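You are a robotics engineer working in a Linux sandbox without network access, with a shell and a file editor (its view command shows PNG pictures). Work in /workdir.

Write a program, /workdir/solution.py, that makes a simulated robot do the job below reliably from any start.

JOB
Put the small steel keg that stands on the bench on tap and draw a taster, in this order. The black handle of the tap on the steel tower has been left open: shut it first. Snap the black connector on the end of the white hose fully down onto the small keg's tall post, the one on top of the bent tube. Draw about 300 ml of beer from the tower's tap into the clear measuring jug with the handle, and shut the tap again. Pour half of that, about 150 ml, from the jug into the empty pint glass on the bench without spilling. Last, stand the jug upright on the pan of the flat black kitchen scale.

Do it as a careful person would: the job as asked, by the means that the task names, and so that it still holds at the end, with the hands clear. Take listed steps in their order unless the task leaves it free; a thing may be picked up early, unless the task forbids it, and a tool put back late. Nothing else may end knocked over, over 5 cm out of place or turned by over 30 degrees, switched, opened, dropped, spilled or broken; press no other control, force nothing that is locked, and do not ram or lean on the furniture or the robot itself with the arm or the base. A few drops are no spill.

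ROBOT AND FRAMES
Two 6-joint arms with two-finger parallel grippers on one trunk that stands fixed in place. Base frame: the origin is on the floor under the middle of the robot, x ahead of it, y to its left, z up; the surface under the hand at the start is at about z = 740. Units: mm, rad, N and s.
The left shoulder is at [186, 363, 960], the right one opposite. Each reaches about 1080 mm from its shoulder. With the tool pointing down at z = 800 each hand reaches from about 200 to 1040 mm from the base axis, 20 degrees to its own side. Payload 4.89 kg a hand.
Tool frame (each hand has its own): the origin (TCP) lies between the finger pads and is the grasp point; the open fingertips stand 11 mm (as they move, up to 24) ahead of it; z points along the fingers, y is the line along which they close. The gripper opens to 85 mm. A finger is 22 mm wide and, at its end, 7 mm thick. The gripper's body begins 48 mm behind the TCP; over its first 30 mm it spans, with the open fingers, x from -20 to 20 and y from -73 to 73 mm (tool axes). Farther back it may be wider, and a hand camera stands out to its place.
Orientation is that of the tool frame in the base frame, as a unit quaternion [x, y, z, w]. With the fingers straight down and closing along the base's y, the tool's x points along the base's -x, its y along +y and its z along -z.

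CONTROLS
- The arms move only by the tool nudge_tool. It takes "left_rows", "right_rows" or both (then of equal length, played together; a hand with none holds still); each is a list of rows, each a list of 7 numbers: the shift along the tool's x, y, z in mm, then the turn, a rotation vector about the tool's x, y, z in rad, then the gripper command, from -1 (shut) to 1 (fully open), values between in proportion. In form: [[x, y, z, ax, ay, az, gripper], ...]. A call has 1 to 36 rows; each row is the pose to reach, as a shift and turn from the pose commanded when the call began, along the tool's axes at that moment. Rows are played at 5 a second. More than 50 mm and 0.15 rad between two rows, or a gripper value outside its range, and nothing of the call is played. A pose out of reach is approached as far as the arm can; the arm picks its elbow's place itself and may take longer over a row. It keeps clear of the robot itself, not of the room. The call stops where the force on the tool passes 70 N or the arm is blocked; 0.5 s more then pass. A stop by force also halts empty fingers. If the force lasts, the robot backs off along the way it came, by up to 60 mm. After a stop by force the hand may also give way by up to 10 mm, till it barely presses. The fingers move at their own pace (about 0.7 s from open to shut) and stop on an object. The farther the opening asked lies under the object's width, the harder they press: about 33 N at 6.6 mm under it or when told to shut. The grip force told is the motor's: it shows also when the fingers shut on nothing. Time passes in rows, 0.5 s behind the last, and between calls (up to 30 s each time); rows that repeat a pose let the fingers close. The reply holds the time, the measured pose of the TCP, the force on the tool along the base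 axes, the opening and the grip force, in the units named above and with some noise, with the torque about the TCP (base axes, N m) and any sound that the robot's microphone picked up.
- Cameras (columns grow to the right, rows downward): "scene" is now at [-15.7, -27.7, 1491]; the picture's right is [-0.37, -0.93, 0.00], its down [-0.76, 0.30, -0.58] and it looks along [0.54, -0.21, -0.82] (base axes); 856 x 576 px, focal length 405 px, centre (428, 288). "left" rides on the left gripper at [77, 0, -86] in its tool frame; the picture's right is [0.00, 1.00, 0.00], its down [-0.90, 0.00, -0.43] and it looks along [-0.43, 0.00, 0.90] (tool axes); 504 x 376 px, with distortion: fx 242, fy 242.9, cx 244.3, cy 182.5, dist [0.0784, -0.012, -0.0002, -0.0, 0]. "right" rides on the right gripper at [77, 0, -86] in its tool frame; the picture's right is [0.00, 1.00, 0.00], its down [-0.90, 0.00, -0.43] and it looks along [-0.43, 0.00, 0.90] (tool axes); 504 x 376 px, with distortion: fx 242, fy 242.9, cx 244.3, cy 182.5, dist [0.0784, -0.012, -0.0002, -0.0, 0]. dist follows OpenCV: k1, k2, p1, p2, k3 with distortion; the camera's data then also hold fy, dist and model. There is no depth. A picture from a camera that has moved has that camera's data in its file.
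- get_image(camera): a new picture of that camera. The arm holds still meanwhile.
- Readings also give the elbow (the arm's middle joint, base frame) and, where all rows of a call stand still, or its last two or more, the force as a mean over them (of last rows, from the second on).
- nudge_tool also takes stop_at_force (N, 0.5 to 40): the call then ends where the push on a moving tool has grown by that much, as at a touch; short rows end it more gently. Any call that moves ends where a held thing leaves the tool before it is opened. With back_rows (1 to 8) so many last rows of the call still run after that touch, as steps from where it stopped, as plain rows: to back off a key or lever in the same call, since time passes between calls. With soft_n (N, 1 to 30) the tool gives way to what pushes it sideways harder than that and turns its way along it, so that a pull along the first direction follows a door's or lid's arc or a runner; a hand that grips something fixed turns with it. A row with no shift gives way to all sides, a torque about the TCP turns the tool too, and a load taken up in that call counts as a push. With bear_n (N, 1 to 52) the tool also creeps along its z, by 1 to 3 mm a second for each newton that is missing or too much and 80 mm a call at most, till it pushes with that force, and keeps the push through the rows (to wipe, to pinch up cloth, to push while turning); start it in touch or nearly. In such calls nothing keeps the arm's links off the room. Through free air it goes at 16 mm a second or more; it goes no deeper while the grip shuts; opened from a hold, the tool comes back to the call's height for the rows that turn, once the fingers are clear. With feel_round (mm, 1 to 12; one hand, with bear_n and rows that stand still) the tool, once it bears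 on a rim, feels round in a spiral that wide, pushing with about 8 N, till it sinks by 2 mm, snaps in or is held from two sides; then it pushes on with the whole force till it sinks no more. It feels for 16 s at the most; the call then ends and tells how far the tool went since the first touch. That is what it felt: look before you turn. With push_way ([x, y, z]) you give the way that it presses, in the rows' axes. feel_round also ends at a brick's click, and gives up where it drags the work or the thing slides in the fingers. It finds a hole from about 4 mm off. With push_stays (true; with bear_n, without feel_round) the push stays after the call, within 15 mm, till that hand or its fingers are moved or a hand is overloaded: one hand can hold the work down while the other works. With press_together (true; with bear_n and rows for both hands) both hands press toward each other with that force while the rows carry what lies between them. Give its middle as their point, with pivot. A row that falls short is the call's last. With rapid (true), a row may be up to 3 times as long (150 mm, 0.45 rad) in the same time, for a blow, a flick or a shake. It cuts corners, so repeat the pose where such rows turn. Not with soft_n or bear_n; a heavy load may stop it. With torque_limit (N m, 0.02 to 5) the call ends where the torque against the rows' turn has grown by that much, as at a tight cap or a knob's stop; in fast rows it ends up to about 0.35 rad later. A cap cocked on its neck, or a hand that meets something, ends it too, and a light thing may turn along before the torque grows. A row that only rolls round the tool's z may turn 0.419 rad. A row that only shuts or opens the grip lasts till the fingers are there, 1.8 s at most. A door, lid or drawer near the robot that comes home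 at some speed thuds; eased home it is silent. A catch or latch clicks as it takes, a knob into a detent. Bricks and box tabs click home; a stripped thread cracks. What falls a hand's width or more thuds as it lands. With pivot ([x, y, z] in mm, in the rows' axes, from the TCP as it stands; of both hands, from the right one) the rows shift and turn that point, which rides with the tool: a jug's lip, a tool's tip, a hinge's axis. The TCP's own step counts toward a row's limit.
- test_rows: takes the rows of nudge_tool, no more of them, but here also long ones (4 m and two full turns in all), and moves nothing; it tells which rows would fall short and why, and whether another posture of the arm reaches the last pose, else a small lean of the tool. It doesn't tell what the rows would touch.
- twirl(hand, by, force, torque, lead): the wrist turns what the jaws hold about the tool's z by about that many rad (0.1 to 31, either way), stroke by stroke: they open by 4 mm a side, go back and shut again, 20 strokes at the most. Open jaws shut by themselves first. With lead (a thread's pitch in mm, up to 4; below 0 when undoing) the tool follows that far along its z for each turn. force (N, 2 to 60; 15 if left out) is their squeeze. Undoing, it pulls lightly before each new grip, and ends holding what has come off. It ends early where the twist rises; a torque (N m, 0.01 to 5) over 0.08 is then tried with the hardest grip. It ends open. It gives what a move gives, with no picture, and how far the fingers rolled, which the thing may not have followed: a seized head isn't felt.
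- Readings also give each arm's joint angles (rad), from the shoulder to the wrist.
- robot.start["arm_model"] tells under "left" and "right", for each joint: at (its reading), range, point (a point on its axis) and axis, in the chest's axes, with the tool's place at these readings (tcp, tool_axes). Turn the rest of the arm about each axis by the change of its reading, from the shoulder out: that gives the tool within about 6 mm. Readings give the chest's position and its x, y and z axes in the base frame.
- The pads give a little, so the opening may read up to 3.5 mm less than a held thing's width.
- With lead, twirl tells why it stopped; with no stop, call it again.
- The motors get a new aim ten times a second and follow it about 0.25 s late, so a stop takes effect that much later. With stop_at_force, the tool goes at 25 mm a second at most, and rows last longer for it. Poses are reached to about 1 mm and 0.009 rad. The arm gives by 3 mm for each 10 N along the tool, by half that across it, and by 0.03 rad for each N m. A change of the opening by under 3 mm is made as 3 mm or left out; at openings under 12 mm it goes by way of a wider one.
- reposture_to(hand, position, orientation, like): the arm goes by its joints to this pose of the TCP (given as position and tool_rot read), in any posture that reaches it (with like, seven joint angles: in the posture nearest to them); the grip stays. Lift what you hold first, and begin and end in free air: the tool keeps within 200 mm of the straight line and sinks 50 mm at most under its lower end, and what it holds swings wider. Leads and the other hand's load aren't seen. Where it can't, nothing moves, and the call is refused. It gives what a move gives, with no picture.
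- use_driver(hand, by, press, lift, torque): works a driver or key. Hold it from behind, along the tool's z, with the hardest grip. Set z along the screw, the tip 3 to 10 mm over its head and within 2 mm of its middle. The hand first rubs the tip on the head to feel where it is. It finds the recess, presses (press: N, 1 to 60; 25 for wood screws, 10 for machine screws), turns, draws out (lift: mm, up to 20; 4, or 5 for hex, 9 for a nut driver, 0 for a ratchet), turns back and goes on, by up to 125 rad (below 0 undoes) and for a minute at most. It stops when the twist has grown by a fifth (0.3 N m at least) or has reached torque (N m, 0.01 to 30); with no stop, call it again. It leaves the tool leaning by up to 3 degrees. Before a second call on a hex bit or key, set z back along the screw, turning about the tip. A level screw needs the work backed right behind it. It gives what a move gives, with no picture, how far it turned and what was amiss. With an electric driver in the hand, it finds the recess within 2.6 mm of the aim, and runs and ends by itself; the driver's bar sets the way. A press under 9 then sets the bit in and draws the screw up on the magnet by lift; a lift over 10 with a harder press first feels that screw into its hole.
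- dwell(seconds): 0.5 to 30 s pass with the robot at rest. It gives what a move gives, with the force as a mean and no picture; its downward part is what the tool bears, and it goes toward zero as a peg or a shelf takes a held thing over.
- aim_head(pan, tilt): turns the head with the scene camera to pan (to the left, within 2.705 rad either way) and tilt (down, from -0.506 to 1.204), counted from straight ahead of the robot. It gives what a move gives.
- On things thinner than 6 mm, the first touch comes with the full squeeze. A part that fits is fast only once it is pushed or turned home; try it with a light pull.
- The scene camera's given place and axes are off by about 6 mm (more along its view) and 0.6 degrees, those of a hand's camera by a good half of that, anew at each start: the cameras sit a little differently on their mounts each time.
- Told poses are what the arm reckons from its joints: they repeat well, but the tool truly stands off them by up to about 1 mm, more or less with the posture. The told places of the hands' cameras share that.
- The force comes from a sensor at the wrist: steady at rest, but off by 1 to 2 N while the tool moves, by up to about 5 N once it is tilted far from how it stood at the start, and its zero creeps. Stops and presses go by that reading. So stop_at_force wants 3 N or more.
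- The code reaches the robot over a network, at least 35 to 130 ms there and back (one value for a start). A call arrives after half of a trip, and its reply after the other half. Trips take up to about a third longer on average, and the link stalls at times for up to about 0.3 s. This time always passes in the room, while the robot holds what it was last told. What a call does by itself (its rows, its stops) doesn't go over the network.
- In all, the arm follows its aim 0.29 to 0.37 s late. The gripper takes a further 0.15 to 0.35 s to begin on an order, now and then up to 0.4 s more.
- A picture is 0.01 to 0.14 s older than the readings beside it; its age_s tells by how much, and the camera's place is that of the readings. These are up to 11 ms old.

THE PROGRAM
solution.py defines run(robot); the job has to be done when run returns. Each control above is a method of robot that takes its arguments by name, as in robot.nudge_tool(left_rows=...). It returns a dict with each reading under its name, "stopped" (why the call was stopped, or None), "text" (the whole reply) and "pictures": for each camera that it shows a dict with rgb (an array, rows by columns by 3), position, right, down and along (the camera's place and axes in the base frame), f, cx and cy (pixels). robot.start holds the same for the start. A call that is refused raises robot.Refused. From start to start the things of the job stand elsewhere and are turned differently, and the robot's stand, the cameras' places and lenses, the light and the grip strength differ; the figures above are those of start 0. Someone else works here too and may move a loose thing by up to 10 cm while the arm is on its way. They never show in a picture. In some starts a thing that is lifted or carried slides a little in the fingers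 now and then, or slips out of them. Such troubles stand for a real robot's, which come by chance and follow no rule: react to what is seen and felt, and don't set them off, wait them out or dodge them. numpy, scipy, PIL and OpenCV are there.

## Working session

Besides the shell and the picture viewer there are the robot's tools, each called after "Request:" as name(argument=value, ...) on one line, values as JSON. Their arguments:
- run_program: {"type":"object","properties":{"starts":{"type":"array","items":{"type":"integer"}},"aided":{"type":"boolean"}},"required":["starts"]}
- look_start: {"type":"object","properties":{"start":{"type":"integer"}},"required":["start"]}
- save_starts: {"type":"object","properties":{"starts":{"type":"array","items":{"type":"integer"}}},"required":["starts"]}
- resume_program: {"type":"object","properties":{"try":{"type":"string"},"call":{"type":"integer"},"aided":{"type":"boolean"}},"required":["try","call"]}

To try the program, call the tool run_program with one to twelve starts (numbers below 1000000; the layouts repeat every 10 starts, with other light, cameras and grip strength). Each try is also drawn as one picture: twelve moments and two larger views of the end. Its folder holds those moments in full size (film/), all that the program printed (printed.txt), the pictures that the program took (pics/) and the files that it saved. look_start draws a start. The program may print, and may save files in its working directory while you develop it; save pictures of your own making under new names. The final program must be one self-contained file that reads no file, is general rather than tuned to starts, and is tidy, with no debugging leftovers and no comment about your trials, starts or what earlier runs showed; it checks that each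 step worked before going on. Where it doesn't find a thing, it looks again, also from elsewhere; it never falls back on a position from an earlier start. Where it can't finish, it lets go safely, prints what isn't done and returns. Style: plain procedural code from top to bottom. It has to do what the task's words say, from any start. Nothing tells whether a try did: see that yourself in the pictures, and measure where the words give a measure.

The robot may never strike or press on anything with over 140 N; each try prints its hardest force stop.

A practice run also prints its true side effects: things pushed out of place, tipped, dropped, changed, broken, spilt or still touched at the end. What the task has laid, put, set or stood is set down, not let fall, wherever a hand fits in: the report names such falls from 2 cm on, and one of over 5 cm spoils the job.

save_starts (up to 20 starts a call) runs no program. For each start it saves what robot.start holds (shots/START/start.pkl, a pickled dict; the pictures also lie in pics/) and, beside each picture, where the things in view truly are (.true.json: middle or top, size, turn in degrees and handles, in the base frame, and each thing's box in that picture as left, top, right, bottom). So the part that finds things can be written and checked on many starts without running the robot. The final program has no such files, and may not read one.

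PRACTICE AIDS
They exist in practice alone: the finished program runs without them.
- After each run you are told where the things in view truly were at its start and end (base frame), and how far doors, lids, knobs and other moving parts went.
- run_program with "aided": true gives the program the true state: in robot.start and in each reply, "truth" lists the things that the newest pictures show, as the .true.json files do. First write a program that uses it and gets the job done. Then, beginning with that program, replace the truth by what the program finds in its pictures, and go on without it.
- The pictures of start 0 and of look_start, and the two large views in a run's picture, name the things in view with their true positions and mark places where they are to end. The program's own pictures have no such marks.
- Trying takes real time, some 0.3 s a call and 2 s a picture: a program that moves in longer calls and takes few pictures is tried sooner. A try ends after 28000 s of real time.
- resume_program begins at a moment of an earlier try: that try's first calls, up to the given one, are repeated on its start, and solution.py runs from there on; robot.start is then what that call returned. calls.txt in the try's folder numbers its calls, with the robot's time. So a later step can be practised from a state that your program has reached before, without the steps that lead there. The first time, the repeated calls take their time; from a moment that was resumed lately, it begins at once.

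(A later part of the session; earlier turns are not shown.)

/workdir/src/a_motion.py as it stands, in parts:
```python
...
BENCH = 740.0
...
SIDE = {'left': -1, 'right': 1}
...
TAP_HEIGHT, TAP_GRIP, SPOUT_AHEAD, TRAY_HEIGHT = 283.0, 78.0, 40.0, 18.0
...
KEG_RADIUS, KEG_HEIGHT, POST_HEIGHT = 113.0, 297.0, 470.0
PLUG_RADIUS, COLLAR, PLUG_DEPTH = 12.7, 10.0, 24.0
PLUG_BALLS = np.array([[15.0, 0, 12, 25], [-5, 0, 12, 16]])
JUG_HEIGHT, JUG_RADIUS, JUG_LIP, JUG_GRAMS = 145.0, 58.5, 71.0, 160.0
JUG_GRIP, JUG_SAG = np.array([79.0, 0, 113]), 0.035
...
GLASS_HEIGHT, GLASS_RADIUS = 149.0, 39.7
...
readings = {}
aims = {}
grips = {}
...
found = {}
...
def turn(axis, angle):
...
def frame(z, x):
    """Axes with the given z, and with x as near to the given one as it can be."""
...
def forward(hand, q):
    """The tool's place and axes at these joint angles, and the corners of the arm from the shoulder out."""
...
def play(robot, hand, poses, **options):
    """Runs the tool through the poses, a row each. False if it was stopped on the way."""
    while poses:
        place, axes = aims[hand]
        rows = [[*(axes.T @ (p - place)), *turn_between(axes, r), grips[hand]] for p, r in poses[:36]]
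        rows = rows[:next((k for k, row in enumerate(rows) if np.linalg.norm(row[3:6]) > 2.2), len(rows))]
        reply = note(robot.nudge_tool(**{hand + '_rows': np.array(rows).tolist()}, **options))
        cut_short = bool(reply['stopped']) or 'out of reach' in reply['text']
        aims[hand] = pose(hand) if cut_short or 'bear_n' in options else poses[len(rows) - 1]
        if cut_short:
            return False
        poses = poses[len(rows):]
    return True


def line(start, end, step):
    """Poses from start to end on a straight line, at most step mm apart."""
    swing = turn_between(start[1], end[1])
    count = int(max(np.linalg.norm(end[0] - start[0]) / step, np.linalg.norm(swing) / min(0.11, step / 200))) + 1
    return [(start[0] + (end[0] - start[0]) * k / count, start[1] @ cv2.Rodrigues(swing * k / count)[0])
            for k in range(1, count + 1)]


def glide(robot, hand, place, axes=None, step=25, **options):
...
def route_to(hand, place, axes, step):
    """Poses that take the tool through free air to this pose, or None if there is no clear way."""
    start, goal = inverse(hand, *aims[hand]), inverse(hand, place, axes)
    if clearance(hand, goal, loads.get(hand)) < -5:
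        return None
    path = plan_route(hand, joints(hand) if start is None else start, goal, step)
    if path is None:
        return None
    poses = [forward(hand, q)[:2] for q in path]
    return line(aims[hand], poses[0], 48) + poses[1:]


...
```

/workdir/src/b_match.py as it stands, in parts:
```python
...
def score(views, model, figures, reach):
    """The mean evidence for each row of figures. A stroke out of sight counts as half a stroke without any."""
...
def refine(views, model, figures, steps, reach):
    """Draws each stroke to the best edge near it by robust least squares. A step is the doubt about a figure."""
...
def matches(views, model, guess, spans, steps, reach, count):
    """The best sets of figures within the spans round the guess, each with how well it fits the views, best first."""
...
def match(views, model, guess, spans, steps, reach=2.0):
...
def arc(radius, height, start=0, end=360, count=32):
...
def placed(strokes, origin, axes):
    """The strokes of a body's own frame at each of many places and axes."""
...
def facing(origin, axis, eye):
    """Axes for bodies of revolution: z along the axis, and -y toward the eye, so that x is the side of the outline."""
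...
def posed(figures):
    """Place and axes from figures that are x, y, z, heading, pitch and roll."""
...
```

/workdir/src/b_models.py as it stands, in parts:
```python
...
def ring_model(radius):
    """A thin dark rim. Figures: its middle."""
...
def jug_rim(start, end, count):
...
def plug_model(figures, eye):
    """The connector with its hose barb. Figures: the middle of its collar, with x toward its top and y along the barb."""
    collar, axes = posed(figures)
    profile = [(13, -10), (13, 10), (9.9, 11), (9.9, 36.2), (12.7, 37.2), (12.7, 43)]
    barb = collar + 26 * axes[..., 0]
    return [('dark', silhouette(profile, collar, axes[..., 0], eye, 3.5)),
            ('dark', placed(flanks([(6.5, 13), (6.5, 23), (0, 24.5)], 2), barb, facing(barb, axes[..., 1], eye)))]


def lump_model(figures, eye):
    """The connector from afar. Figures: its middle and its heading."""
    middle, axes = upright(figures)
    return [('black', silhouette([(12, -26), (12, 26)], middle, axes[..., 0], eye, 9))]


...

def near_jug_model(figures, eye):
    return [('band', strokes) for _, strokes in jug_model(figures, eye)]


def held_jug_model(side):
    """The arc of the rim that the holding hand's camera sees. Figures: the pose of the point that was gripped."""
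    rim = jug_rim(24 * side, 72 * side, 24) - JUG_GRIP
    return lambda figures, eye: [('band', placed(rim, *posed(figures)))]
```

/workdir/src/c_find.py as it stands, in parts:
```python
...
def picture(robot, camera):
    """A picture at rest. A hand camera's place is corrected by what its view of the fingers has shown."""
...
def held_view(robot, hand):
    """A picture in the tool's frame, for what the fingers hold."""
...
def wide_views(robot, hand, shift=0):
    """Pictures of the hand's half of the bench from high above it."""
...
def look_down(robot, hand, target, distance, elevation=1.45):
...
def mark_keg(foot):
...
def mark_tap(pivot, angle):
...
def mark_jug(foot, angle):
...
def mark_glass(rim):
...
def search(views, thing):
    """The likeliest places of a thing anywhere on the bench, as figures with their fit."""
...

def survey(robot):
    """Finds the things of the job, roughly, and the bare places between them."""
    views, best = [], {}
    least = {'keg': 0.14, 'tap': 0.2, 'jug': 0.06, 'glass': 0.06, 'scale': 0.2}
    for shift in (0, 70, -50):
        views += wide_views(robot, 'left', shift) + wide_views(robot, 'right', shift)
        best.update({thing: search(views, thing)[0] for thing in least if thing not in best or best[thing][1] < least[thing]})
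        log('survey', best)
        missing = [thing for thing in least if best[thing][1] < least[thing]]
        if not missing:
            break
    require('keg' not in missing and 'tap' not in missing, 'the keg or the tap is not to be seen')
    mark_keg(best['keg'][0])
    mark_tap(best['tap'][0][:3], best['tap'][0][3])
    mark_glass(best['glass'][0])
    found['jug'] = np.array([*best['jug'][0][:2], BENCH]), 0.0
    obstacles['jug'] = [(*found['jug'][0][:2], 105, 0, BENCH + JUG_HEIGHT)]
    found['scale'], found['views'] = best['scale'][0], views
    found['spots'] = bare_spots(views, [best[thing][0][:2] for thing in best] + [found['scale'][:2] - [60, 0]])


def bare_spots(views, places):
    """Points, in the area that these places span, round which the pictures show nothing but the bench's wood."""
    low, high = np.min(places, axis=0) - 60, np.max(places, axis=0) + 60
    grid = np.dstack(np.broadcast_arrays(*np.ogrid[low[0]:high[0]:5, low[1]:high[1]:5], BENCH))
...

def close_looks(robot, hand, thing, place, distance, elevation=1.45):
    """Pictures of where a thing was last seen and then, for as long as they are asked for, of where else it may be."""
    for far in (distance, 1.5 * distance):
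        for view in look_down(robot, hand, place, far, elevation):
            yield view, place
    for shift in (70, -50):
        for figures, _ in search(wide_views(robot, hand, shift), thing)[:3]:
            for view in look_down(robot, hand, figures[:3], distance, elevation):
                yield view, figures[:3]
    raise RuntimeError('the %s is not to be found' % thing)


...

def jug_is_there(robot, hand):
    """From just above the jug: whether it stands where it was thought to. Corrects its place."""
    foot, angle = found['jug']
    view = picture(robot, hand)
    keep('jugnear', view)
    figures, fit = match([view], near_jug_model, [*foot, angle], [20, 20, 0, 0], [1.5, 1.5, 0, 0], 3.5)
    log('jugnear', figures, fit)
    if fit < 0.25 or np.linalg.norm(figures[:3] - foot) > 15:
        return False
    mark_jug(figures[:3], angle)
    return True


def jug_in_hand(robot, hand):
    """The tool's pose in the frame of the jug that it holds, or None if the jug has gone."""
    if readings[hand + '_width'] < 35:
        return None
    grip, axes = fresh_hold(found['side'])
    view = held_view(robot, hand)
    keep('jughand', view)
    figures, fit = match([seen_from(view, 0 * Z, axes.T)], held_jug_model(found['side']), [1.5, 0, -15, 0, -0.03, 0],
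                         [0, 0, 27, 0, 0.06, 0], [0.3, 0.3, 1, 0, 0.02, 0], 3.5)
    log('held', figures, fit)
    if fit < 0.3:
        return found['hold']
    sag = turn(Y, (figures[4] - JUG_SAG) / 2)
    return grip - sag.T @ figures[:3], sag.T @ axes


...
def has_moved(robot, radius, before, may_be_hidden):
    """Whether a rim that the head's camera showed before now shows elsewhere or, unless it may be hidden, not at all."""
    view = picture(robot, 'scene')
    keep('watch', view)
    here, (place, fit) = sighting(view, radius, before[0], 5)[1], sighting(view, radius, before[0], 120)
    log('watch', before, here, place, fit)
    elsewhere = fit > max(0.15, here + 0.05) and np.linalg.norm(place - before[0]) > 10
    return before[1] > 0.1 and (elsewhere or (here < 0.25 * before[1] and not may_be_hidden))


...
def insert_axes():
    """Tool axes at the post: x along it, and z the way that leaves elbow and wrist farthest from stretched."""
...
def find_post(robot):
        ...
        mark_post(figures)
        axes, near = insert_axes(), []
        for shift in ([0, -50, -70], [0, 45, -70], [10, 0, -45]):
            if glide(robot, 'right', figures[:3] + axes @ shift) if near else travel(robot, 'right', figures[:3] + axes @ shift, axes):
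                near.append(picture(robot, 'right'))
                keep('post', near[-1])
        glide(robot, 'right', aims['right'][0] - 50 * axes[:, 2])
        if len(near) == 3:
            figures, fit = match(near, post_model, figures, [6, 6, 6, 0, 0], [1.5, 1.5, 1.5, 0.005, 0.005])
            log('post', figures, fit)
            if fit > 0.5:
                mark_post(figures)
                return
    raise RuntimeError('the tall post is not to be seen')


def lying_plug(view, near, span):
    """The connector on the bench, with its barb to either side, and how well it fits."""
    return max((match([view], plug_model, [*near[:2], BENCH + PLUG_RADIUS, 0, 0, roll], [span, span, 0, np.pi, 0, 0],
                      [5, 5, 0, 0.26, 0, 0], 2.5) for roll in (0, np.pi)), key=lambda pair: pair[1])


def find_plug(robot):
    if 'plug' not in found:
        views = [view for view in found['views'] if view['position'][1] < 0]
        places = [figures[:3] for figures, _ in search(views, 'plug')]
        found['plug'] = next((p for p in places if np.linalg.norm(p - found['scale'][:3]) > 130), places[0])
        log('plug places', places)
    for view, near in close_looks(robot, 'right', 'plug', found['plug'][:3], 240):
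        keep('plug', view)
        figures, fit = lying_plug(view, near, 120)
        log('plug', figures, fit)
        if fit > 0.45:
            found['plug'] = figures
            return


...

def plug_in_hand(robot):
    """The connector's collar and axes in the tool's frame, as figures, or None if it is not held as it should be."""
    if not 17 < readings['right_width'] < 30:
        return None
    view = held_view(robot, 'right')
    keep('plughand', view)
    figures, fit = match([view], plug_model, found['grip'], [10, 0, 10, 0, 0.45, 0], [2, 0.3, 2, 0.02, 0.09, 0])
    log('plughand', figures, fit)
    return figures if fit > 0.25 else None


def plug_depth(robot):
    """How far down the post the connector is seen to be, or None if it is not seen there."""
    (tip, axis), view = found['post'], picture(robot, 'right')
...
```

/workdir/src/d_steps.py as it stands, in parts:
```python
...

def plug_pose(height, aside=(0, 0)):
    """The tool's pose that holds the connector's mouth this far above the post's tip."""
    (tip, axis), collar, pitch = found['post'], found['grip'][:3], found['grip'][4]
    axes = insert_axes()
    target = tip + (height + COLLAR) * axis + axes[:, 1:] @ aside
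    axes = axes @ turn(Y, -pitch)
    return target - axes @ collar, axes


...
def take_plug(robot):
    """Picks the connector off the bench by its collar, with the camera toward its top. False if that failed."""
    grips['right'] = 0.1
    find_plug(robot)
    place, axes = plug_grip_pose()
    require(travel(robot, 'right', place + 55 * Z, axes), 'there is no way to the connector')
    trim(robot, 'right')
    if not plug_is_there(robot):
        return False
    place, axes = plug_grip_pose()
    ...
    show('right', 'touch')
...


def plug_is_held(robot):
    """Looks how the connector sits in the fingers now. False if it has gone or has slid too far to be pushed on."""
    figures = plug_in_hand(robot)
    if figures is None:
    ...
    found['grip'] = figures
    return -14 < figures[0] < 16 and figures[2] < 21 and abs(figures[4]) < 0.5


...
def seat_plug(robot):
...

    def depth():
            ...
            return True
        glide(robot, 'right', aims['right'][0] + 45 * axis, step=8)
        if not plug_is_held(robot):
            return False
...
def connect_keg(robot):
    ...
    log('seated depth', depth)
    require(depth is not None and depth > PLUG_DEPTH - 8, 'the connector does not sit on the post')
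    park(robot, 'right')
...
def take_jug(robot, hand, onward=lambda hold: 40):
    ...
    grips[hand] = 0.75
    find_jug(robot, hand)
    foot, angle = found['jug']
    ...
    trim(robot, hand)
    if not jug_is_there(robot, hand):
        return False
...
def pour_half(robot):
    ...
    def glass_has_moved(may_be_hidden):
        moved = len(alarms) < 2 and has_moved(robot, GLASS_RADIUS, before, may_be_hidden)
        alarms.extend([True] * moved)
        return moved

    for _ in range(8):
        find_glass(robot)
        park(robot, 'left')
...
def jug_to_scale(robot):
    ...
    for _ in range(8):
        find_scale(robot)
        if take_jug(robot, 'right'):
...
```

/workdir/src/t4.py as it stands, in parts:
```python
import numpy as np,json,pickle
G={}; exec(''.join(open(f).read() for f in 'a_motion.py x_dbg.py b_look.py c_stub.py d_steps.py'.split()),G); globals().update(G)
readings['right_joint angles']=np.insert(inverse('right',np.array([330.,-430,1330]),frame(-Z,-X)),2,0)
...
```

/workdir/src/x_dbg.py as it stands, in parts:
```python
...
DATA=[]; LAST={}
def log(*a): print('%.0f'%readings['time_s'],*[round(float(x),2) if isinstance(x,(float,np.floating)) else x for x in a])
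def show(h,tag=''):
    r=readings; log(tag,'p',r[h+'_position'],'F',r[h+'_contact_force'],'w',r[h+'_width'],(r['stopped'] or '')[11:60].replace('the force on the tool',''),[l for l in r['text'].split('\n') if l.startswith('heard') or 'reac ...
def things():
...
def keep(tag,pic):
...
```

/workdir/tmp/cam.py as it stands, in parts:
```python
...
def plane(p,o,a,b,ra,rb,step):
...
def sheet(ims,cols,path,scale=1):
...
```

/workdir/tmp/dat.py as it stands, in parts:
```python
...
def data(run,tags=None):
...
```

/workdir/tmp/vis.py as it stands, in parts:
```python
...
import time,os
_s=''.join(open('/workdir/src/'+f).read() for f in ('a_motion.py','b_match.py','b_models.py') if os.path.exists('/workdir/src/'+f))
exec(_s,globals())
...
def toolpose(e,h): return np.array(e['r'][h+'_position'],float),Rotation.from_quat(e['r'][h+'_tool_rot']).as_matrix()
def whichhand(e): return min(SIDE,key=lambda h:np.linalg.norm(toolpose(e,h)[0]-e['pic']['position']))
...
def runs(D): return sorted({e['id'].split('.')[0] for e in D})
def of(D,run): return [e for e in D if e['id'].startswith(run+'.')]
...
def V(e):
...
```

View /workdir/tmp/v.png

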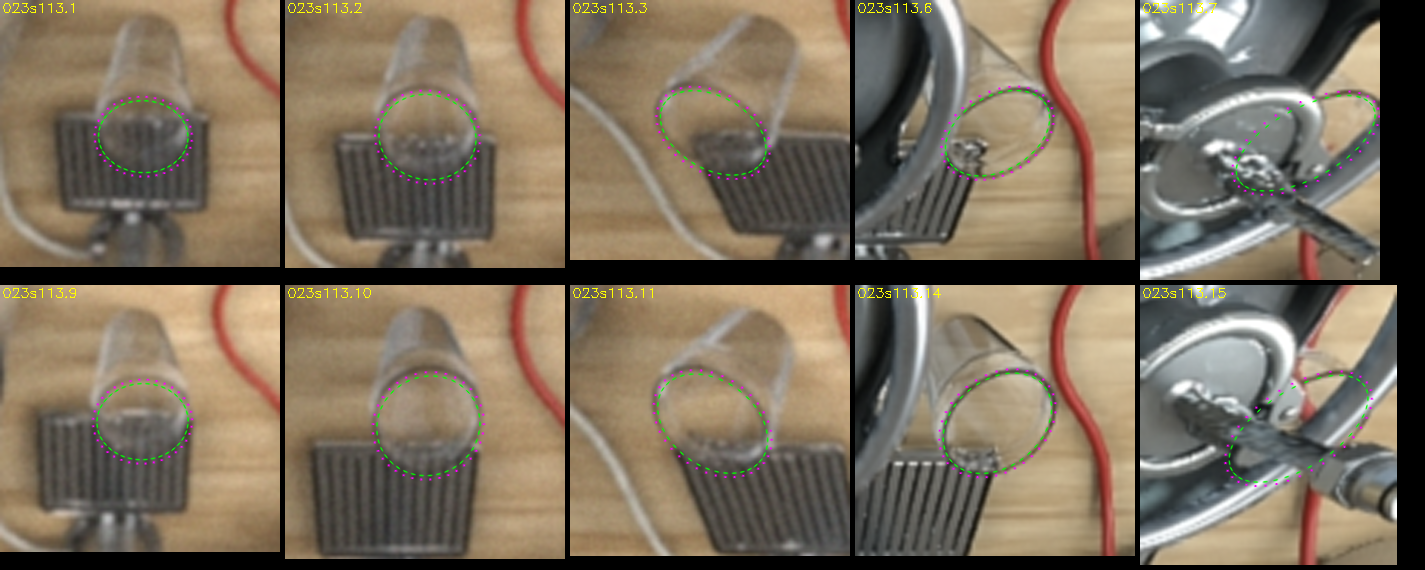

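```bash
cd /workdir/tmp; cat t_wide.py | head -40; cat > t_rim.py <<'EOF'
from vis import *
from scipy.ndimage import maximum_filter
def PV(e): return {k:x for k,x in e['pic'].items() if isinstance(k,str)}
def rim_places(views,radius,height,tol=5,reach=2,power=1):
    grid=np.dstack(np.broadcast_arrays(*np.ogrid[150:1050:5,-750:750:5],BENCH+height)).astype(float)
    votes=0
    for view in views:
        fit=np.array([score([view],ring_model(radius),row,reach) for row in grid])
        votes=votes+maximum_filter(np.maximum(fit,0),tol)**power
    votes=cv2.GaussianBlur(votes,(0,0),1.5)
    peaks=votes==maximum_filter(votes,15)
    o=np.argsort(-votes[peaks])[:5]
    return grid[peaks][o],votes[peaks][o]
sets=[]
D=data('022',['survey'])
for r in runs(D): S=of(D,r); sets.append((r,[V(e) for e in S],S))
for run in('023_start110','023_start113'):
    S=data(run,['survey'])[:8]; m=data(run,['tap'])[0]['mounts']; vs=[]
    for e in S:
        v=PV(e); h=whichhand(e); v['position']=v['position']-toolpose(e,h)[1]@m[h]['error']; vs.append(v)
    sets.append((run,vs,S))
if __name__=='__main__':
  for r,vs,S in sets:
    T={}
    for e in S: T.update(e['truth'])
    for name,rad,hh in(('pint glass',39.7,149),('measuring jug',58.5,143.5)):
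        t=np.array(T[name]['middle'][:2]) if name in T else np.zeros(2)
        t0=time.time()
        for reach,power in((1.5,2),(2,2)):
            P,s=rim_places(vs,rad,hh,5,reach,power); print(r,name[:5],reach,power,np.linalg.norm(P[:3,:2]-t,axis=1).round(),(s[:3]*100).round(),end=' | ')
        print(round(time.time()-t0))
EOF
timeout 560 python3 t_rim.py
```

```text
from vis import *
def tops(views, model, guess, spans, steps, reach=2.0, rivals=5):
    steps=np.array(steps,float); counts=np.round(np.array(spans)/(steps+1e-9))
    cells=np.stack(np.meshgrid(*[np.arange(-n,n+1) for n in counts]),axis=-1).reshape(-1,len(steps))
    scores=np.hstack([score(views,model,guess+some*steps,reach) for some in np.array_split(cells,len(cells)//2000+1)])
    fits=[]
    while len(fits)<rivals and scores.max()>-1:
        cell=cells[scores.argmax()]; scores[np.abs(cells-cell).max(axis=1)<=2]=-1
        fits.append(refine(views,model,guess+cell*steps,steps,reach))
    return np.array(fits),score(views,model,np.array(fits),0.75*reach)
def jugtrue(e):
    t=e['truth'].get('measuring jug')
    if t is None: return None
    a=np.radians(t['yaw']); return np.array([*(np.array(t['centre'][:2])-15.5*heading(a)[:2]),t['foot_top_z'][0],a])
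def report(name,F,S,true,tol=45):
    d=np.linalg.norm(F[:,:2]-true[:2],axis=1); ok=d<tol
    t=S[ok].max() if ok.any() else -1; f=S[~ok].max() if (~ok).any() else -1
    return '%s %.2f/%.2f#%s %s%s'%(name,t,f,np.argmax(ok) if ok.any() else '-',(F[ok][S[ok].argmax()]-true)[:2].round().astype(int) if ok.any() else '',' BAD' if f>t else '')
if __name__=='__main__':
  for e in data('02[01]',['overview']):
    if not e['id'].endswith('.0'): continue
    v=V(e); o=np.array([*(np.array(e['truth']['tap handle']['pivot'][:2])-[820,150]),0]); out=[e['id']]; t=time.time()
    out.append(report('keg',*tops([v],keg_model,[620,-100,BENCH],[400,700,0],[12,12,0],3),o+[508,-45,BENCH]))
    out.append(report('scale',*tops([v],scale_model,[620,-100,758,0],[400,700,0,3.1],[16,16,0,0.2],4),np.array([*(o+[340,-470,758]),0])))
    out.append(report('jug',*tops([v],ring_model(58.5),[620,-100,885],[400,700,0],[4,4,0],1.5),jugtrue(e)[:3]))
    out.append(report('glass',*tops([v],ring_model(42),[620,-100,890],[400,700,0],[4,4,0],1.5),np.array(e['truth']['pint glass']['centre'])))
    print(' | '.join(out),'%.0fs'%(time.time()-t),flush=True)Traceback (most recent call last):
  File "/workdir/tmp/t_rim.py", line 27, in <module>
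    t=np.array(T[name]['middle'][:2]) if name in T else np.zeros(2)
               ~~~~~~~^^^^^^^^^^
KeyError: 'middle'
```

```bash
cd /workdir/tmp; sed -i "s/\['middle'\]/['centre']/" t_rim.py; timeout 570 python3 t_rim.py
```

```text
022s100 pint  1.5 2 [  7. 251. 215.] [79.  5.  5.] | 022s100 pint  2 2 [  7. 256. 412.] [73. 14. 12.] | 9
022s100 measu 1.5 2 [ 12. 308. 736.] [33.  5.  4.] | 022s100 measu 2 2 [ 12. 507. 308.] [32.  9.  5.] | 9
022s101 pint  1.5 2 [  3. 209. 513.] [15.  8.  5.] | 022s101 pint  2 2 [  3. 209. 704.] [16. 12. 10.] | 9
022s101 measu 1.5 2 [ 16. 432. 691.] [22.  5.  4.] | 022s101 measu 2 2 [ 16. 432. 691.] [29.  7.  5.] | 9
022s102 pint  1.5 2 [  4. 143. 248.] [31.  6.  6.] | 022s102 pint  2 2 [  4. 376. 248.] [33. 13. 12.] | 9
022s102 measu 1.5 2 [ 14. 574. 363.] [29.  5.  4.] | 022s102 measu 2 2 [ 14. 275. 303.] [29.  6.  5.] | 8
022s103 pint  1.5 2 [  2. 178. 712.] [14.  8.  7.] | 022s103 pint  2 2 [343. 178. 235.] [10.  9.  8.] | 8
022s103 measu 1.5 2 [ 15. 496. 298.] [15.  7.  6.] | 022s103 measu 2 2 [ 15. 249. 496.] [25.  9.  8.] | 8
022s104 pint  1.5 2 [  3. 200. 509.] [62.  9.  7.] | 022s104 pint  2 2 [  3. 196. 514.] [64. 12. 11.] | 8
022s104 measu 1.5 2 [ 15. 650. 324.] [8. 4. 3.] | 022s104 measu 2 2 [ 15. 324. 654.] [9. 8. 6.] | 9
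022s105 pint  1.5 2 [  6.  96. 232.] [90.  9.  7.] | 022s105 pint  2 2 [  6. 432. 241.] [82. 11. 11.] | 10
022s105 measu 1.5 2 [ 13. 284. 290.] [18.  6.  5.] | 022s105 measu 2 2 [ 13. 290. 178.] [29.  7.  7.] | 9
022s106 pint  1.5 2 [  4. 240. 148.] [22.  7.  5.] | 022s106 pint  2 2 [  4. 235. 330.] [21. 13.  9.] | 10
022s106 measu 1.5 2 [ 17. 692. 668.] [12.  7.  3.] | 022s106 measu 2 2 [ 17. 421. 693.] [21.  7.  5.] | 9
022s107 pint  1.5 2 [  2. 514. 282.] [109.   7.   5.] | 022s107 pint  2 2 [  2. 505. 455.] [118.  16.  10.] | 9
022s107 measu 1.5 2 [ 18. 463. 488.] [32.  5.  3.] | 022s107 measu 2 2 [ 18. 279. 463.] [28.  5.  5.] | 9
022s108 pint  1.5 2 [  2. 455. 324.] [37.  7.  5.] | 022s108 pint  2 2 [  5. 451. 736.] [28. 12.  8.] | 10
022s108 measu 1.5 2 [ 16. 375. 265.] [20.  4.  3.] | 022s108 measu 2 2 [ 16. 156. 267.] [20.  6.  5.] | 9
022s109 pint  1.5 2 [  1. 193. 427.] [41.  8.  6.] | 022s109 pint  2 2 [  1. 198. 637.] [39. 16. 11.] | 9
022s109 measu 1.5 2 [ 13. 346. 664.] [20.  3.  2.] | 022s109 measu 2 2 [ 13. 358. 664.] [21.  6.  5.] | 9
023_start110 pint  1.5 2 [  1. 425. 319.] [87.  7.  6.] | 023_start110 pint  2 2 [  1. 374. 421.] [67. 13. 12.] | 12
023_start110 measu 1.5 2 [ 13. 906. 310.] [52.  3.  3.] | 023_start110 measu 2 2 [ 13. 511. 906.] [50.  6.  4.] | 12
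023_start113 pint  1.5 2 [327. 175. 537.] [7. 7. 6.] | 023_start113 pint  2 2 [327. 175. 260.] [13. 11. 10.] | 12
023_start113 measu 1.5 2 [ 15. 443. 279.] [13. 11.  8.] | 023_start113 measu 2 2 [ 20. 275. 443.] [24. 13. 10.] | 12
```

```bash
cd /workdir/tmp; cat > t_ph2.py <<'EOF'
from vis import *
def HV(e,h='right'):
    v={k:x for k,x in e['pic'].items() if isinstance(k,str)}; v.pop('opening',None); return v
D=data('023',['plughand'])
g=None
for e in D:
    v=HV(e)
    if e['r']['right_position'][2]<820:
        g=refine([v],plug_model,np.array([-3.4,0,11.5,0,0,np.pi]),np.array([0.5,0.3,0.5,0.01,0.005,0]),2); print('ref',g)
    out=[]
    for k,vals in((0,np.arange(-16,16.1,1)),(2,np.arange(-10,16.1,1)),(4,np.arange(-0.6,0.61,0.03))):
        F=np.tile(g,(len(vals),1)); F[:,k]+=vals; s=score([v],plug_model,F,2); s0=s[np.abs(vals).argmin()]
        far=np.abs(vals)>(2.5 if k<4 else 0.1)
        out.append('%5.2f %.2f (far %5.2f %.2f)'%(vals[s.argmax()],s.max(),vals[far][s[far].argmax()],s[far].max()))
    print(e['id'],'%.2f'%s0,' | '.join(out))
EOF
python3 t_ph2.py
```

```text
ref [-3.45  0.   12.04  0.01 -0.    3.14]
023s110.18 0.51  0.00 0.51 (far -8.00 0.24) |  0.00 0.51 (far -3.00 0.36) |  0.00 0.51 (far -0.12 0.44)
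023s110.19 0.25 -2.00 0.34 (far -3.00 0.32) | -2.00 0.30 (far -4.00 0.29) |  0.15 0.34 (far  0.15 0.34)
023s110.20 0.39 -2.00 0.41 (far -3.00 0.40) | -2.00 0.42 (far -4.00 0.41) |  0.15 0.46 (far  0.15 0.46)
ref [-3.38 -0.03 11.52  0.   -0.01  3.14]
023s113.34 0.50  0.00 0.50 (far  3.00 0.25) |  0.00 0.50 (far -3.00 0.34) |  0.03 0.50 (far -0.12 0.42)
023s113.35 0.33  1.00 0.33 (far -10.00 0.28) |  0.00 0.33 (far -6.00 0.25) |  0.00 0.33 (far  0.18 0.30)
023s113.36 0.43  0.00 0.43 (far -3.00 0.33) |  1.00 0.43 (far -5.00 0.35) |  0.18 0.47 (far  0.18 0.47)
023s113.38 0.47  0.00 0.47 (far -6.00 0.33) |  0.00 0.47 (far -3.00 0.32) |  0.03 0.47 (far  0.18 0.43)
023s113.39 0.47  0.00 0.47 (far -6.00 0.33) |  0.00 0.47 (far -3.00 0.32) |  0.03 0.48 (far  0.18 0.43)
023s113.40 0.47  0.00 0.47 (far -3.00 0.31) |  0.00 0.47 (far -5.00 0.33) |  0.03 0.47 (far  0.15 0.46)
023s113.41 0.44  0.00 0.44 (far -5.00 0.30) |  0.00 0.44 (far  3.00 0.28) |  0.00 0.44 (far  0.18 0.42)
023s113.42 0.43  1.00 0.43 (far -3.00 0.29) |  0.00 0.43 (far  3.00 0.30) |  0.03 0.44 (far  0.18 0.43)
023s113.43 0.42  1.00 0.43 (far -5.00 0.30) |  0.00 0.42 (far  3.00 0.30) |  0.18 0.43 (far  0.18 0.43)
ref [-3.63  0.04 11.31  0.01  0.    3.14]
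023s113.51 0.49  0.00 0.49 (far -8.00 0.24) |  0.00 0.49 (far -3.00 0.36) |  0.03 0.50 (far  0.12 0.43)
023s113.52 0.28 -8.00 0.32 (far -8.00 0.32) | -1.00 0.29 (far -5.00 0.24) |  0.18 0.33 (far  0.18 0.33)
023s113.53 0.21 -2.00 0.32 (far -9.00 0.30) | -2.00 0.27 (far -3.00 0.26) |  0.09 0.31 (far  0.12 0.31)
023s113.55 0.04  7.00 0.11 (far  7.00 0.11) |  4.00 0.12 (far  4.00 0.12) |  0.48 0.09 (far  0.48 0.09)
ref [-3.81 -0.04 10.68 -0.    0.    3.14]
023s113.69 0.51  0.00 0.51 (far -8.00 0.23) |  0.00 0.51 (far  3.00 0.33) |  0.00 0.51 (far -0.12 0.43)
023s113.70 0.27 -8.00 0.29 (far -8.00 0.29) | -1.00 0.28 (far -5.00 0.21) |  0.24 0.30 (far  0.24 0.30)
023s113.71 0.49  0.00 0.49 (far -7.00 0.30) |  0.00 0.49 (far -3.00 0.28) |  0.00 0.49 (far  0.18 0.42)
023s113.73 0.42  1.00 0.45 (far -3.00 0.33) |  1.00 0.44 (far -5.00 0.35) |  0.15 0.47 (far  0.15 0.47)
```

```bash
cd /workdir/tmp; cat > t_ph3.py <<'EOF'
from vis import *
def HV(e,h='right'):
    v={k:x for k,x in e['pic'].items() if isinstance(k,str)}; v.pop('opening',None); return v
D=data('023',['plughand'])
ims=[]
for e in [D[0],D[6],D[18]]:
    v=HV(e); v['rgb']=(255*(v['rgb']/255.)**0.55).astype(np.uint8)
    g=np.array([-3.4,0,11.5,0,0,np.pi]) if e is not D[18] else np.array([-3.8,0,10.6,0,0,np.pi])
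    if e is D[0]: g[2]=12.1
    im,A,B=plane(v,g[:3],X,Y,(-25,60),(-35,25),0.1); ims.append(grid(im,A,B,5))
sheet(ims,3,'/workdir/tmp/v.png',0.8)
EOF
grep -n "def plane" -A12 cam.py; python3 t_ph3.py
```

```text
29:def plane(p,o,a,b,ra,rb,step):
30-    "rows go along a (from ra[0] to ra[1]), columns along b"
31-    A=np.arange(ra[0],ra[1],step*np.sign(ra[1]-ra[0])); B=np.arange(rb[0],rb[1],step*np.sign(rb[1]-rb[0]))
32-    P=np.array(o,float)+A[:,None,None]*np.array(a,float)+B[None,:,None]*np.array(b,float)
33-    uv=project(p,P).astype(np.float32)
34-    return cv2.remap(p['rgb'],uv[...,0],uv[...,1],cv2.INTER_CUBIC),A,B
35-def grid(im,A,B,g):
36-    im=im.copy()
37-    for v in np.arange(np.ceil(min(A)/g)*g,max(A),g):
38-        i=int(np.argmin(abs(A-v))); im[i,::3]=(0,255,255); cv2.putText(im,'%d'%v,(0,i),0,0.35,(255,0,0))
39-    for v in np.arange(np.ceil(min(B)/g)*g,max(B),g):
40-        i=int(np.argmin(abs(B-v))); im[::3,i]=(0,255,255); cv2.putText(im,'%d'%v,(i,10),0,0.35,(255,0,0))
41-    return im
```

View /workdir/tmp/v.png

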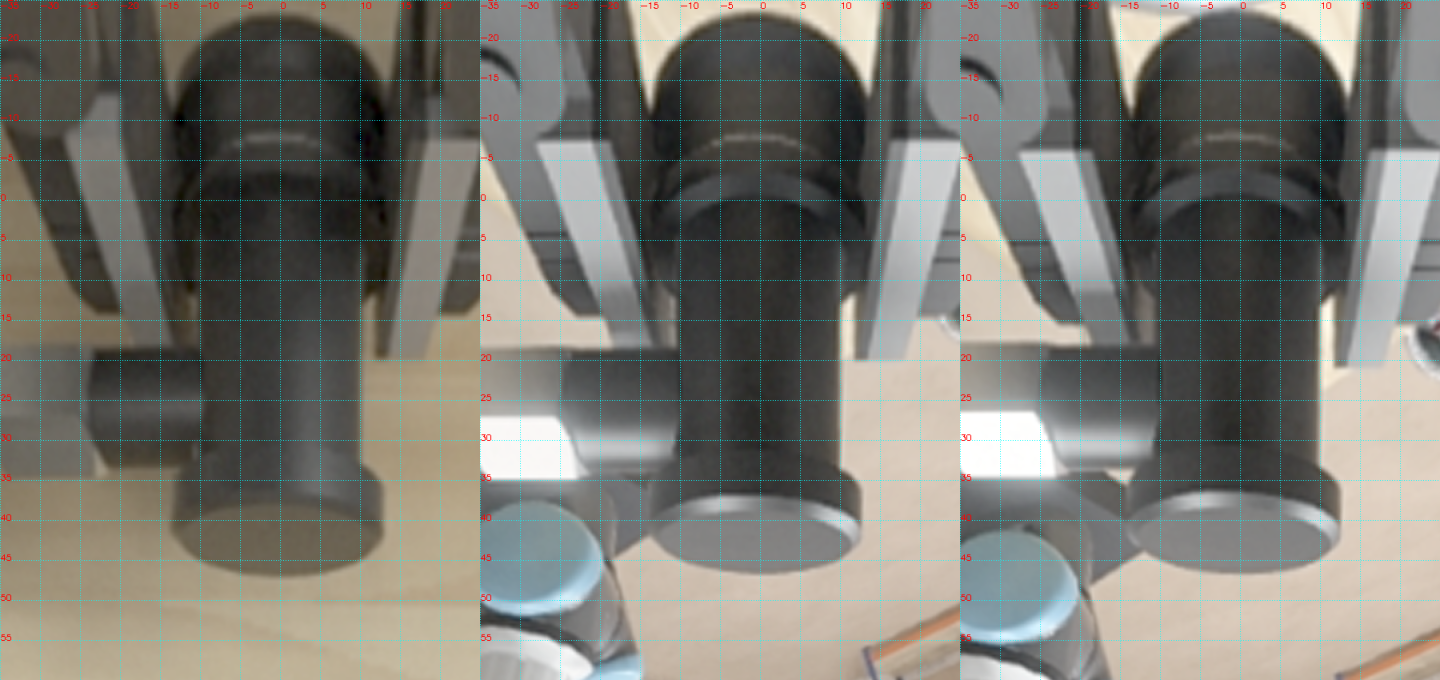

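```bash
cd /workdir/src; cp a_motion.py b_models.py c_find.py d_steps.py e_run.py old/ 2>/dev/null; python3 - <<'EOF'
import re
def sub(f,a,b):
    s=open(f).read(); assert s.count(a)==1,(f,a,s.count(a)); open(f,'w').write(s.replace(a,b))
def block(f,name,new):
    s=open(f).read(); m=re.search(r'^def %s\(.*?(?=^(?:def |# ---)|\Z)'%name,s,re.S|re.M); assert m,name
    open(f,'w').write(s[:m.start()]+(new.strip('\n')+'\n\n\n' if new else '')+s[m.end():])
open('/workdir/tmp/ed.py','w').write('''import re,os
os.chdir('/workdir/src')
def sub(f,a,b):
    s=open(f).read(); assert s.count(a)==1,(f,a,s.count(a)); open(f,'w').write(s.replace(a,b))
def block(f,name,new):
    s=open(f).read(); m=re.search(r'^def %s\\(.*?(?=^(?:def |# ---)|\\Z)'%name,s,re.S|re.M); assert m,name
    open(f,'w').write(s[:m.start()]+(new.strip('\\n')+'\\n\\n\\n' if new else '')+s[m.end():])
''')
# motion
sub('a_motion.py','''    """Runs the tool through the poses, a row each. False if it was stopped on the way."""
    while poses:''','''    """Runs the tool through the poses, a row each where they are near enough. False if it was stopped on the way."""
    poses = [between for start, end in zip([aims[hand]] + poses, poses) for between in line(start, end, 48)]
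    while poses:''')
sub('a_motion.py',"min(0.11, step / 200)","min(0.13, step / 200)")
sub('a_motion.py',"    poses = [forward(hand, q)[:2] for q in path]\n    return line(aims[hand], poses[0], 48) + poses[1:]","    return [forward(hand, q)[:2] for q in path]")
sub('a_motion.py',"12.7, 10.0, 24.0","12.7, 10.0, 20.0")
# models
sub('b_models.py',"[(13, -10), (13, 10), (9.9, 11), (9.9, 36.2), (12.7, 37.2), (12.7, 43)]","[(13, -COLLAR), (13, COLLAR), (10, 11), (10, 34), (13, 35), (13, 41), (12, 42.3)]")
block('b_models.py','near_jug_model','')
block('b_models.py','held_jug_model','''
def rim_arc_model(start, end):
    """The arc of the jug's rim that a hand's camera sees from close by. Figures: the pose of the point to grip."""
    rim = jug_rim(start, end, 24) - JUG_GRIP
    return lambda figures, eye: [('band', placed(rim, *posed(figures)))]
''')
sub('b_models.py','def lump_model','''def slid(collar, slides):
    """Where a held connector's collar is after a slide: out of the fingers or, below zero, down its own axis."""
    return collar + slides * np.where(slides > 0, Z, X)


def mouth_model(collar):
    """The near edge of a held connector's mouth, in the tool's frame. Figure: its slide."""
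    edge = arc(13, -COLLAR, 220, 320, 10)
    return lambda slides, eye: [('dark', placed(edge, slid(collar, slides), facing(slid(collar, slides), X, eye)))]


def lump_model''')
# finding
block('c_find.py','survey','''
def survey(robot):
    """Finds the things of the job, roughly, and the bare places between them."""
    views = []
    for shift in (0, 70, -50):
        views += wide_views(robot, 'left', shift) + wide_views(robot, 'right', shift)
        (keg, keg_fit), (tap, tap_fit) = search(views, 'keg')[0], search(views, 'tap')[0]
        log('survey', keg, keg_fit, tap, tap_fit)
        if keg_fit > 0.14 and tap_fit > 0.2:
            break
    else:
        raise RuntimeError('the keg or the tap is not to be seen')
    mark_keg(keg)
    mark_tap(tap[:3], tap[3])
    rough = {thing: search(views, thing)[0] for thing in ('jug', 'glass', 'scale')}; log(rough)
    found['glass'], found['scale'] = rough['glass'][0], rough['scale'][0]
    found['jug'] = np.array([*rough['jug'][0][:2], BENCH]), 0.0
    lumps = [figures for figures, _ in search([view for view in views if view['position'][1] < 0], 'plug')]
    found['plug'] = next((lump for lump in lumps if np.linalg.norm(lump[:3] - found['scale'][:3]) > 130), lumps[0])
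    find_jug(robot, 'left')
    find_glass(robot)
    places = [keg, tap, found['jug'][0], found['glass'], found['scale'][:3] - 60 * X]
    found['spots'] = bare_spots(views, [place[:2] for place in places])
''')
block('c_find.py','close_looks','''
def locate(robot, hand, thing, place, distance, fit_to, least, elevation=1.45):
    """Looks where a thing was last seen, then all over the hand's half of the bench, and last straight at it."""
    others = [np.array([x, -SIDE[hand] * y, place[2]]) for x in range(270, 900, 150) for y in (-100, 130, 360, 590)]
    others.sort(key=lambda other: np.linalg.norm(other - place))
    for target, far in [(place, distance), (place, 1.4 * distance)] + [(other, 1.2 * distance) for other in others]:
        for _ in range(3):
            views = look_down(robot, hand, target, far, elevation)
            figures, fit = fit_to(views, target) if views else (target, 0)
            if views: keep(thing, views[0]); log(thing, target, figures, fit)
            centred = np.linalg.norm(figures[:2] - target[:2]) < 40
            if centred and fit > least:
                return figures
            if centred or fit < 0.5 * least:
                break
            target, far = np.array([*figures[:2], place[2]]), distance
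    raise RuntimeError('the %s is not to be found' % thing)
''')
block('c_find.py','find_jug','''
def standing_jug(views, near):
    """The jug on the bench, or raised as on the drip tray, and how well it fits."""
    rim, _ = max((match(views, ring_model(JUG_RADIUS), [*near[:2], floor + JUG_HEIGHT - 1.5], [120, 120, 0], [3, 3, 0], 2.5)
                  for floor in (BENCH, BENCH + TRAY_HEIGHT)), key=lambda pair: pair[1])
    return match(views, jug_model, [*(rim - (JUG_HEIGHT - 1.5) * Z), 0], [3, 3, 0, np.pi], [1.5, 1.5, 0, 0.08])


def find_jug(robot, hand):
    foot = found['jug'][0]
    figures = locate(robot, hand, 'jug', foot + JUG_HEIGHT * Z, 260, standing_jug, 0.25, 1.45 if foot[2] < BENCH + 5 else 1.25)
    mark_jug(figures[:3], figures[3])
''')
block('c_find.py','jug_is_there','''
def jug_is_there(robot, hand):
    """From just above the jug: whether it stands where it was thought to. Corrects its place."""
    (foot, angle), side = found['jug'], found['side']
    view, grip = picture(robot, hand), foot + turn(Z, angle) @ JUG_GRIP
    keep('jugnear', view)
    figures, fit = match([view], rim_arc_model(12 * side, 88 * side), [*grip, angle, 0, 0], [15, 15, 0, 0, 0, 0],
                         [1.5, 1.5, 0, 0, 0, 0], 3.5)
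    log('jugnear', figures[:3] - grip, fit)
    if fit < 0.25 or np.linalg.norm(figures[:3] - grip) > 12:
        return False
    mark_jug(foot + figures[:3] - grip, angle)
    return True
''')
sub('c_find.py',"held_jug_model(found['side']), [1.5, 0, -15, 0, -0.03, 0],\n                         [0, 0, 27,","rim_arc_model(24 * found['side'], 72 * found['side']),\n                         [1.5, 0, -15, 0, -0.03, 0], [0, 0, 27,")
block('c_find.py','find_glass','''
def standing_glass(views, near):
    return match(views, ring_model(GLASS_RADIUS), near, [120, 120, 0], [3, 3, 0], 2.5)


def find_glass(robot):
    mark_glass(locate(robot, 'left', 'glass', found['glass'], 250, standing_glass, 0.25))
''')
block('c_find.py','find_scale','''
def lying_scale(views, near):
    return match(views, scale_model, [*near, 0], [120, 120, 0, np.pi], [8, 8, 0, 0.08], 4)


def find_scale(robot):
    found['scale'] = locate(robot, 'right', 'scale', found['scale'][:3], 380, lying_scale, 0.45)
''')
block('c_find.py','lying_plug','''
def lying_plug(views, near):
    """The connector on the bench, with its barb to either side, and how well it fits."""
    return max((match(views, plug_model, [*near, 0, 0, roll], [120, 120, 0, np.pi, 0, 0], [5, 5, 0, 0.26, 0, 0], 2.5)
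                for roll in (0, np.pi)), key=lambda pair: pair[1])
''')
block('c_find.py','find_plug','''
def find_plug(robot):
    found['plug'] = locate(robot, 'right', 'connector', found['plug'][:3], 240, lying_plug, 0.45)
''')
block('c_find.py','plug_in_hand','''
def plug_in_hand(robot):
    """The connector's pose in the tool's frame, as figures, or None if it has turned in the fingers or has gone."""
    if not 17 < readings['right_width'] < 30:
        return None
    view, figures = held_view(robot, 'right'), found['grip'].copy()
    keep('plughand', view)
    slide, fit = match([view], mouth_model(figures[:3]), [0], [12], [0.5])
    if fit > 0.3 and abs(slide[0]) > 1.5:
        figures[:3] = slid(figures[:3], slide)
    log('plughand', slide, fit, figures, score([view], plug_model, figures[None], 2.5))
    return figures if score([view], plug_model, figures[None], 2.5)[0] > 0.13 else None
''')
sub('c_find.py',"match(near, post_model, figures, [6, 6, 6, 0, 0], [1.5, 1.5, 1.5, 0.005, 0.005])","match(near, post_model, figures, [9, 9, 6, 0.06, 0.06], [1.5, 1.5, 1.5, 0.03, 0.03])")
sub('c_find.py',"    return before[1] > 0.1 and (elsewhere","    return before[1] > 0.1 and (elsewhere")
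# steps
block('d_steps.py','plug_pose','''
def plug_pose(height, aside=(0, 0)):
    """The tool's pose that holds the connector's mouth this far above the post's tip."""
    (tip, axis), axes = found['post'], insert_axes()
    return tip + (height + COLLAR) * axis + axes[:, 1:] @ aside - axes @ found['grip'][:3], axes
''')
sub('d_steps.py',"    grips['right'] = 0.1\n    find_plug(robot)\n","    find_plug(robot)\n    grips['right'] = 0.1\n")
sub('d_steps.py',"    return -14 < figures[0] < 16 and figures[2] < 21 and abs(figures[4]) < 0.5","    return figures[0] > -12 and figures[2] < 19")
sub('d_steps.py',"        glide(robot, 'right', aims['right'][0] + 45 * axis, step=8)\n","        glide(robot, 'right', aims['right'][0] + (depth() + 35) * axis, step=8)\n")
sub('d_steps.py',"depth > PLUG_DEPTH - 8","depth > PLUG_DEPTH - 5")
sub('d_steps.py',"        alarms.extend([True] * moved)\n","        if moved:\n            alarms.append(readings['time_s'])\n")
sub('x_dbg.py',"[11:60].replace('the force on the tool','')","[11:330 if tag in('feel','push') else 60].replace('the force on the tool','')")
EOF
./mk.sh a_motion.py x_dbg.py b_match.py b_models.py c_find.py d_steps.py e_run.py; cd ../tmp; cat > t_ph4.py <<'EOF'
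from vis import *
def HV(e,h='right'):
    v={k:x for k,x in e['pic'].items() if isinstance(k,str)}; v.pop('opening',None); return v
def PV(e): return {k:x for k,x in e['pic'].items() if isinstance(k,str)}
for e in data('023',['plughand']):
    v=HV(e)
    if e['r']['right_position'][2]<820: g=e['found']['grip'].copy(); print(g)
    print(e['id'],*match([v],mouth_model(g[:3]),[0],[12],[0.5]),score([v],plug_model,g[None],2.5))
for e in data('023',['jugnear'])[::3]:
    v=PV(e); foot,a=e['found']['jug']; side=e['found']['side']; grip=foot+turn(Z,a)@JUG_GRIP
    F=matches([v], rim_arc_model(12 * side, 88 * side), [*grip, a, 0, 0], [15, 15, 0, 0, 0, 0],[1.5, 1.5, 0, 0, 0, 0], 3.5,5)
    s=match([v], rim_arc_model(12 * side, 88 * side), [*(grip+[50,-40,0]), a, 0, 0], [15, 15, 0, 0, 0, 0],[1.5, 1.5, 0, 0, 0, 0], 3.5)[1]
    print(e['id'],side,F[0][0][:3]-grip,F[0][1],'false',s)
for e in data('023',['plug','plugnear']):
    v=PV(e); print(e['id'],*max((match([v], plug_model, [*e['found']['plug'][:3], 0, 0, roll], [120, 120, 0, np.pi, 0, 0], [5, 5, 0, 0.26, 0, 0], 2.5) for roll in (0, np.pi)), key=lambda pair: pair[1]))
EOF
python3 t_ph4.py
```

```text
[-3.32  0.   12.2   0.    0.    3.14]
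023s110.18 [-0.16] 0.6957560062408448 [0.54]
023s110.19 [-0.9] 0.8718347549438477 [0.31]
023s110.20 [-2.12] 0.849800968170166 [0.46]
[-3.18  0.   12.2   0.    0.    3.14]
023s113.34 [-0.82] 0.7071167469024658 [0.53]
023s113.35 [-0.59] 0.878416919708252 [0.38]
023s113.36 [-0.97] 0.8541445732116699 [0.49]
023s113.38 [-0.99] 0.8586381912231446 [0.51]
023s113.39 [-0.97] 0.859950065612793 [0.51]
023s113.40 [-0.52] 0.8634652137756348 [0.51]
023s113.41 [-0.52] 0.8666235923767089 [0.49]
023s113.42 [-0.32] 0.8578705787658691 [0.49]
023s113.43 [-0.3] 0.8607881546020508 [0.48]
[-3.64  0.   11.6   0.    0.    3.14]
023s113.51 [-0.09] 0.6935342788696289 [0.52]
023s113.52 [0.13] 0.8806362152099609 [0.33]
023s113.53 [-0.18] 0.7972838401794433 [0.29]
023s113.55 [-5.69] 0.3759616374969482 [0.04]
[-3.52  0.   11.    0.    0.    3.14]
023s113.69 [-0.48] 0.7776989459991455 [0.54]
023s113.70 [-0.29] 0.8509625434875489 [0.29]
023s113.71 [-0.81] 0.8605332374572754 [0.51]
023s113.73 [-0.62] 0.8572005271911621 [0.49]
023s110.24 -1 [0.45 0.3  0.  ] 0.8425351778666178 false 0.12672591853786158
023s110.37 1 [0.69 0.04 0.  ] 0.6839779218037924 false 0.27280201450470953
023s110.46 1 [ 0.68 -0.11  0.  ] 0.7579671541849772 false 0.27170330286026
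023s113.76 1 [ 0.51 -0.69  0.  ] 0.7192983627319336 false 0.030361403679025584
023s113.82 1 [ 0.75 -1.06  0.  ] 0.7439249356587728 false 0.009904527001910739
023s113.88 1 [ 1.28 -1.11  0.  ] 0.7951186498006185 false 0.022622507810592652
023s110.16 [ 388.3  -249.98  752.7    -3.14    0.      0.  ] 0.6014668520759133
023s110.17 [ 389.01 -250.14  752.7    -3.15    0.      0.  ] 0.6072663699879366
023s113.32 [ 488.26 -299.12  752.7    -3.14    0.      0.  ] 0.5998718037324793
023s113.33 [ 489.48 -300.44  752.7     3.14    0.      0.  ] 0.591066697064568
023s113.49 [ 490.3  -297.88  752.7     3.11    0.      0.  ] 0.5515318477855009
023s113.50 [ 491.59 -298.63  752.7     3.11    0.      0.  ] 0.5870248009176815
023s113.61 [ 587.19 -221.62  752.7     0.04    0.      0.  ] 0.28705493141623106
023s113.62 [ 408.31 -247.31  752.7     2.99    0.      0.  ] 0.4263445417457652
023s113.67 [ 400.07 -246.96  752.7    -3.2     0.      0.  ] 0.6333489137537339
023s113.68 [ 398.51 -246.79  752.7     3.08    0.      0.  ] 0.6084752924302045
```

```bash
cd /workdir/tmp; python3 - <<'EOF'
from ed import *
sub('c_find.py',"    if fit < 0.25 or np.linalg.norm(figures[:3] - grip) > 12:","    if fit < 0.4 or np.linalg.norm(figures[:3] - grip) > 12:")
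sub('c_find.py',"if fit > 0.3 and abs(slide[0]) > 1.5:","if fit > 0.45 and abs(slide[0]) > 1.5:")
sub('x_dbg.py',"def log(*a): print('%.0f'%readings['time_s'],*[round(float(x),2) if isinstance(x,(float,np.floating)) else x for x in a])","np.set_printoptions(legacy='1.25')\ndef log(*a): print('%.0f'%readings['time_s'],*[round(float(x),2) if isinstance(x,(float,np.floating)) else x for x in a],file=open('log.txt','a'))")
EOF
cd ../src; cat > b.sh <<'EOF'
#!/bin/bash
cd /workdir/src; ./mk.sh a_motion.py x_dbg.py b_match.py b_models.py c_find.py d_steps.py e_run.py; cd ..; python3 -c "import solution" && wc -l solution.py
EOF
chmod +x b.sh; ./b.sh; python3 -c "import numpy; print(numpy.__version__)"
```

```text
1476 solution.py
2.3.5
```

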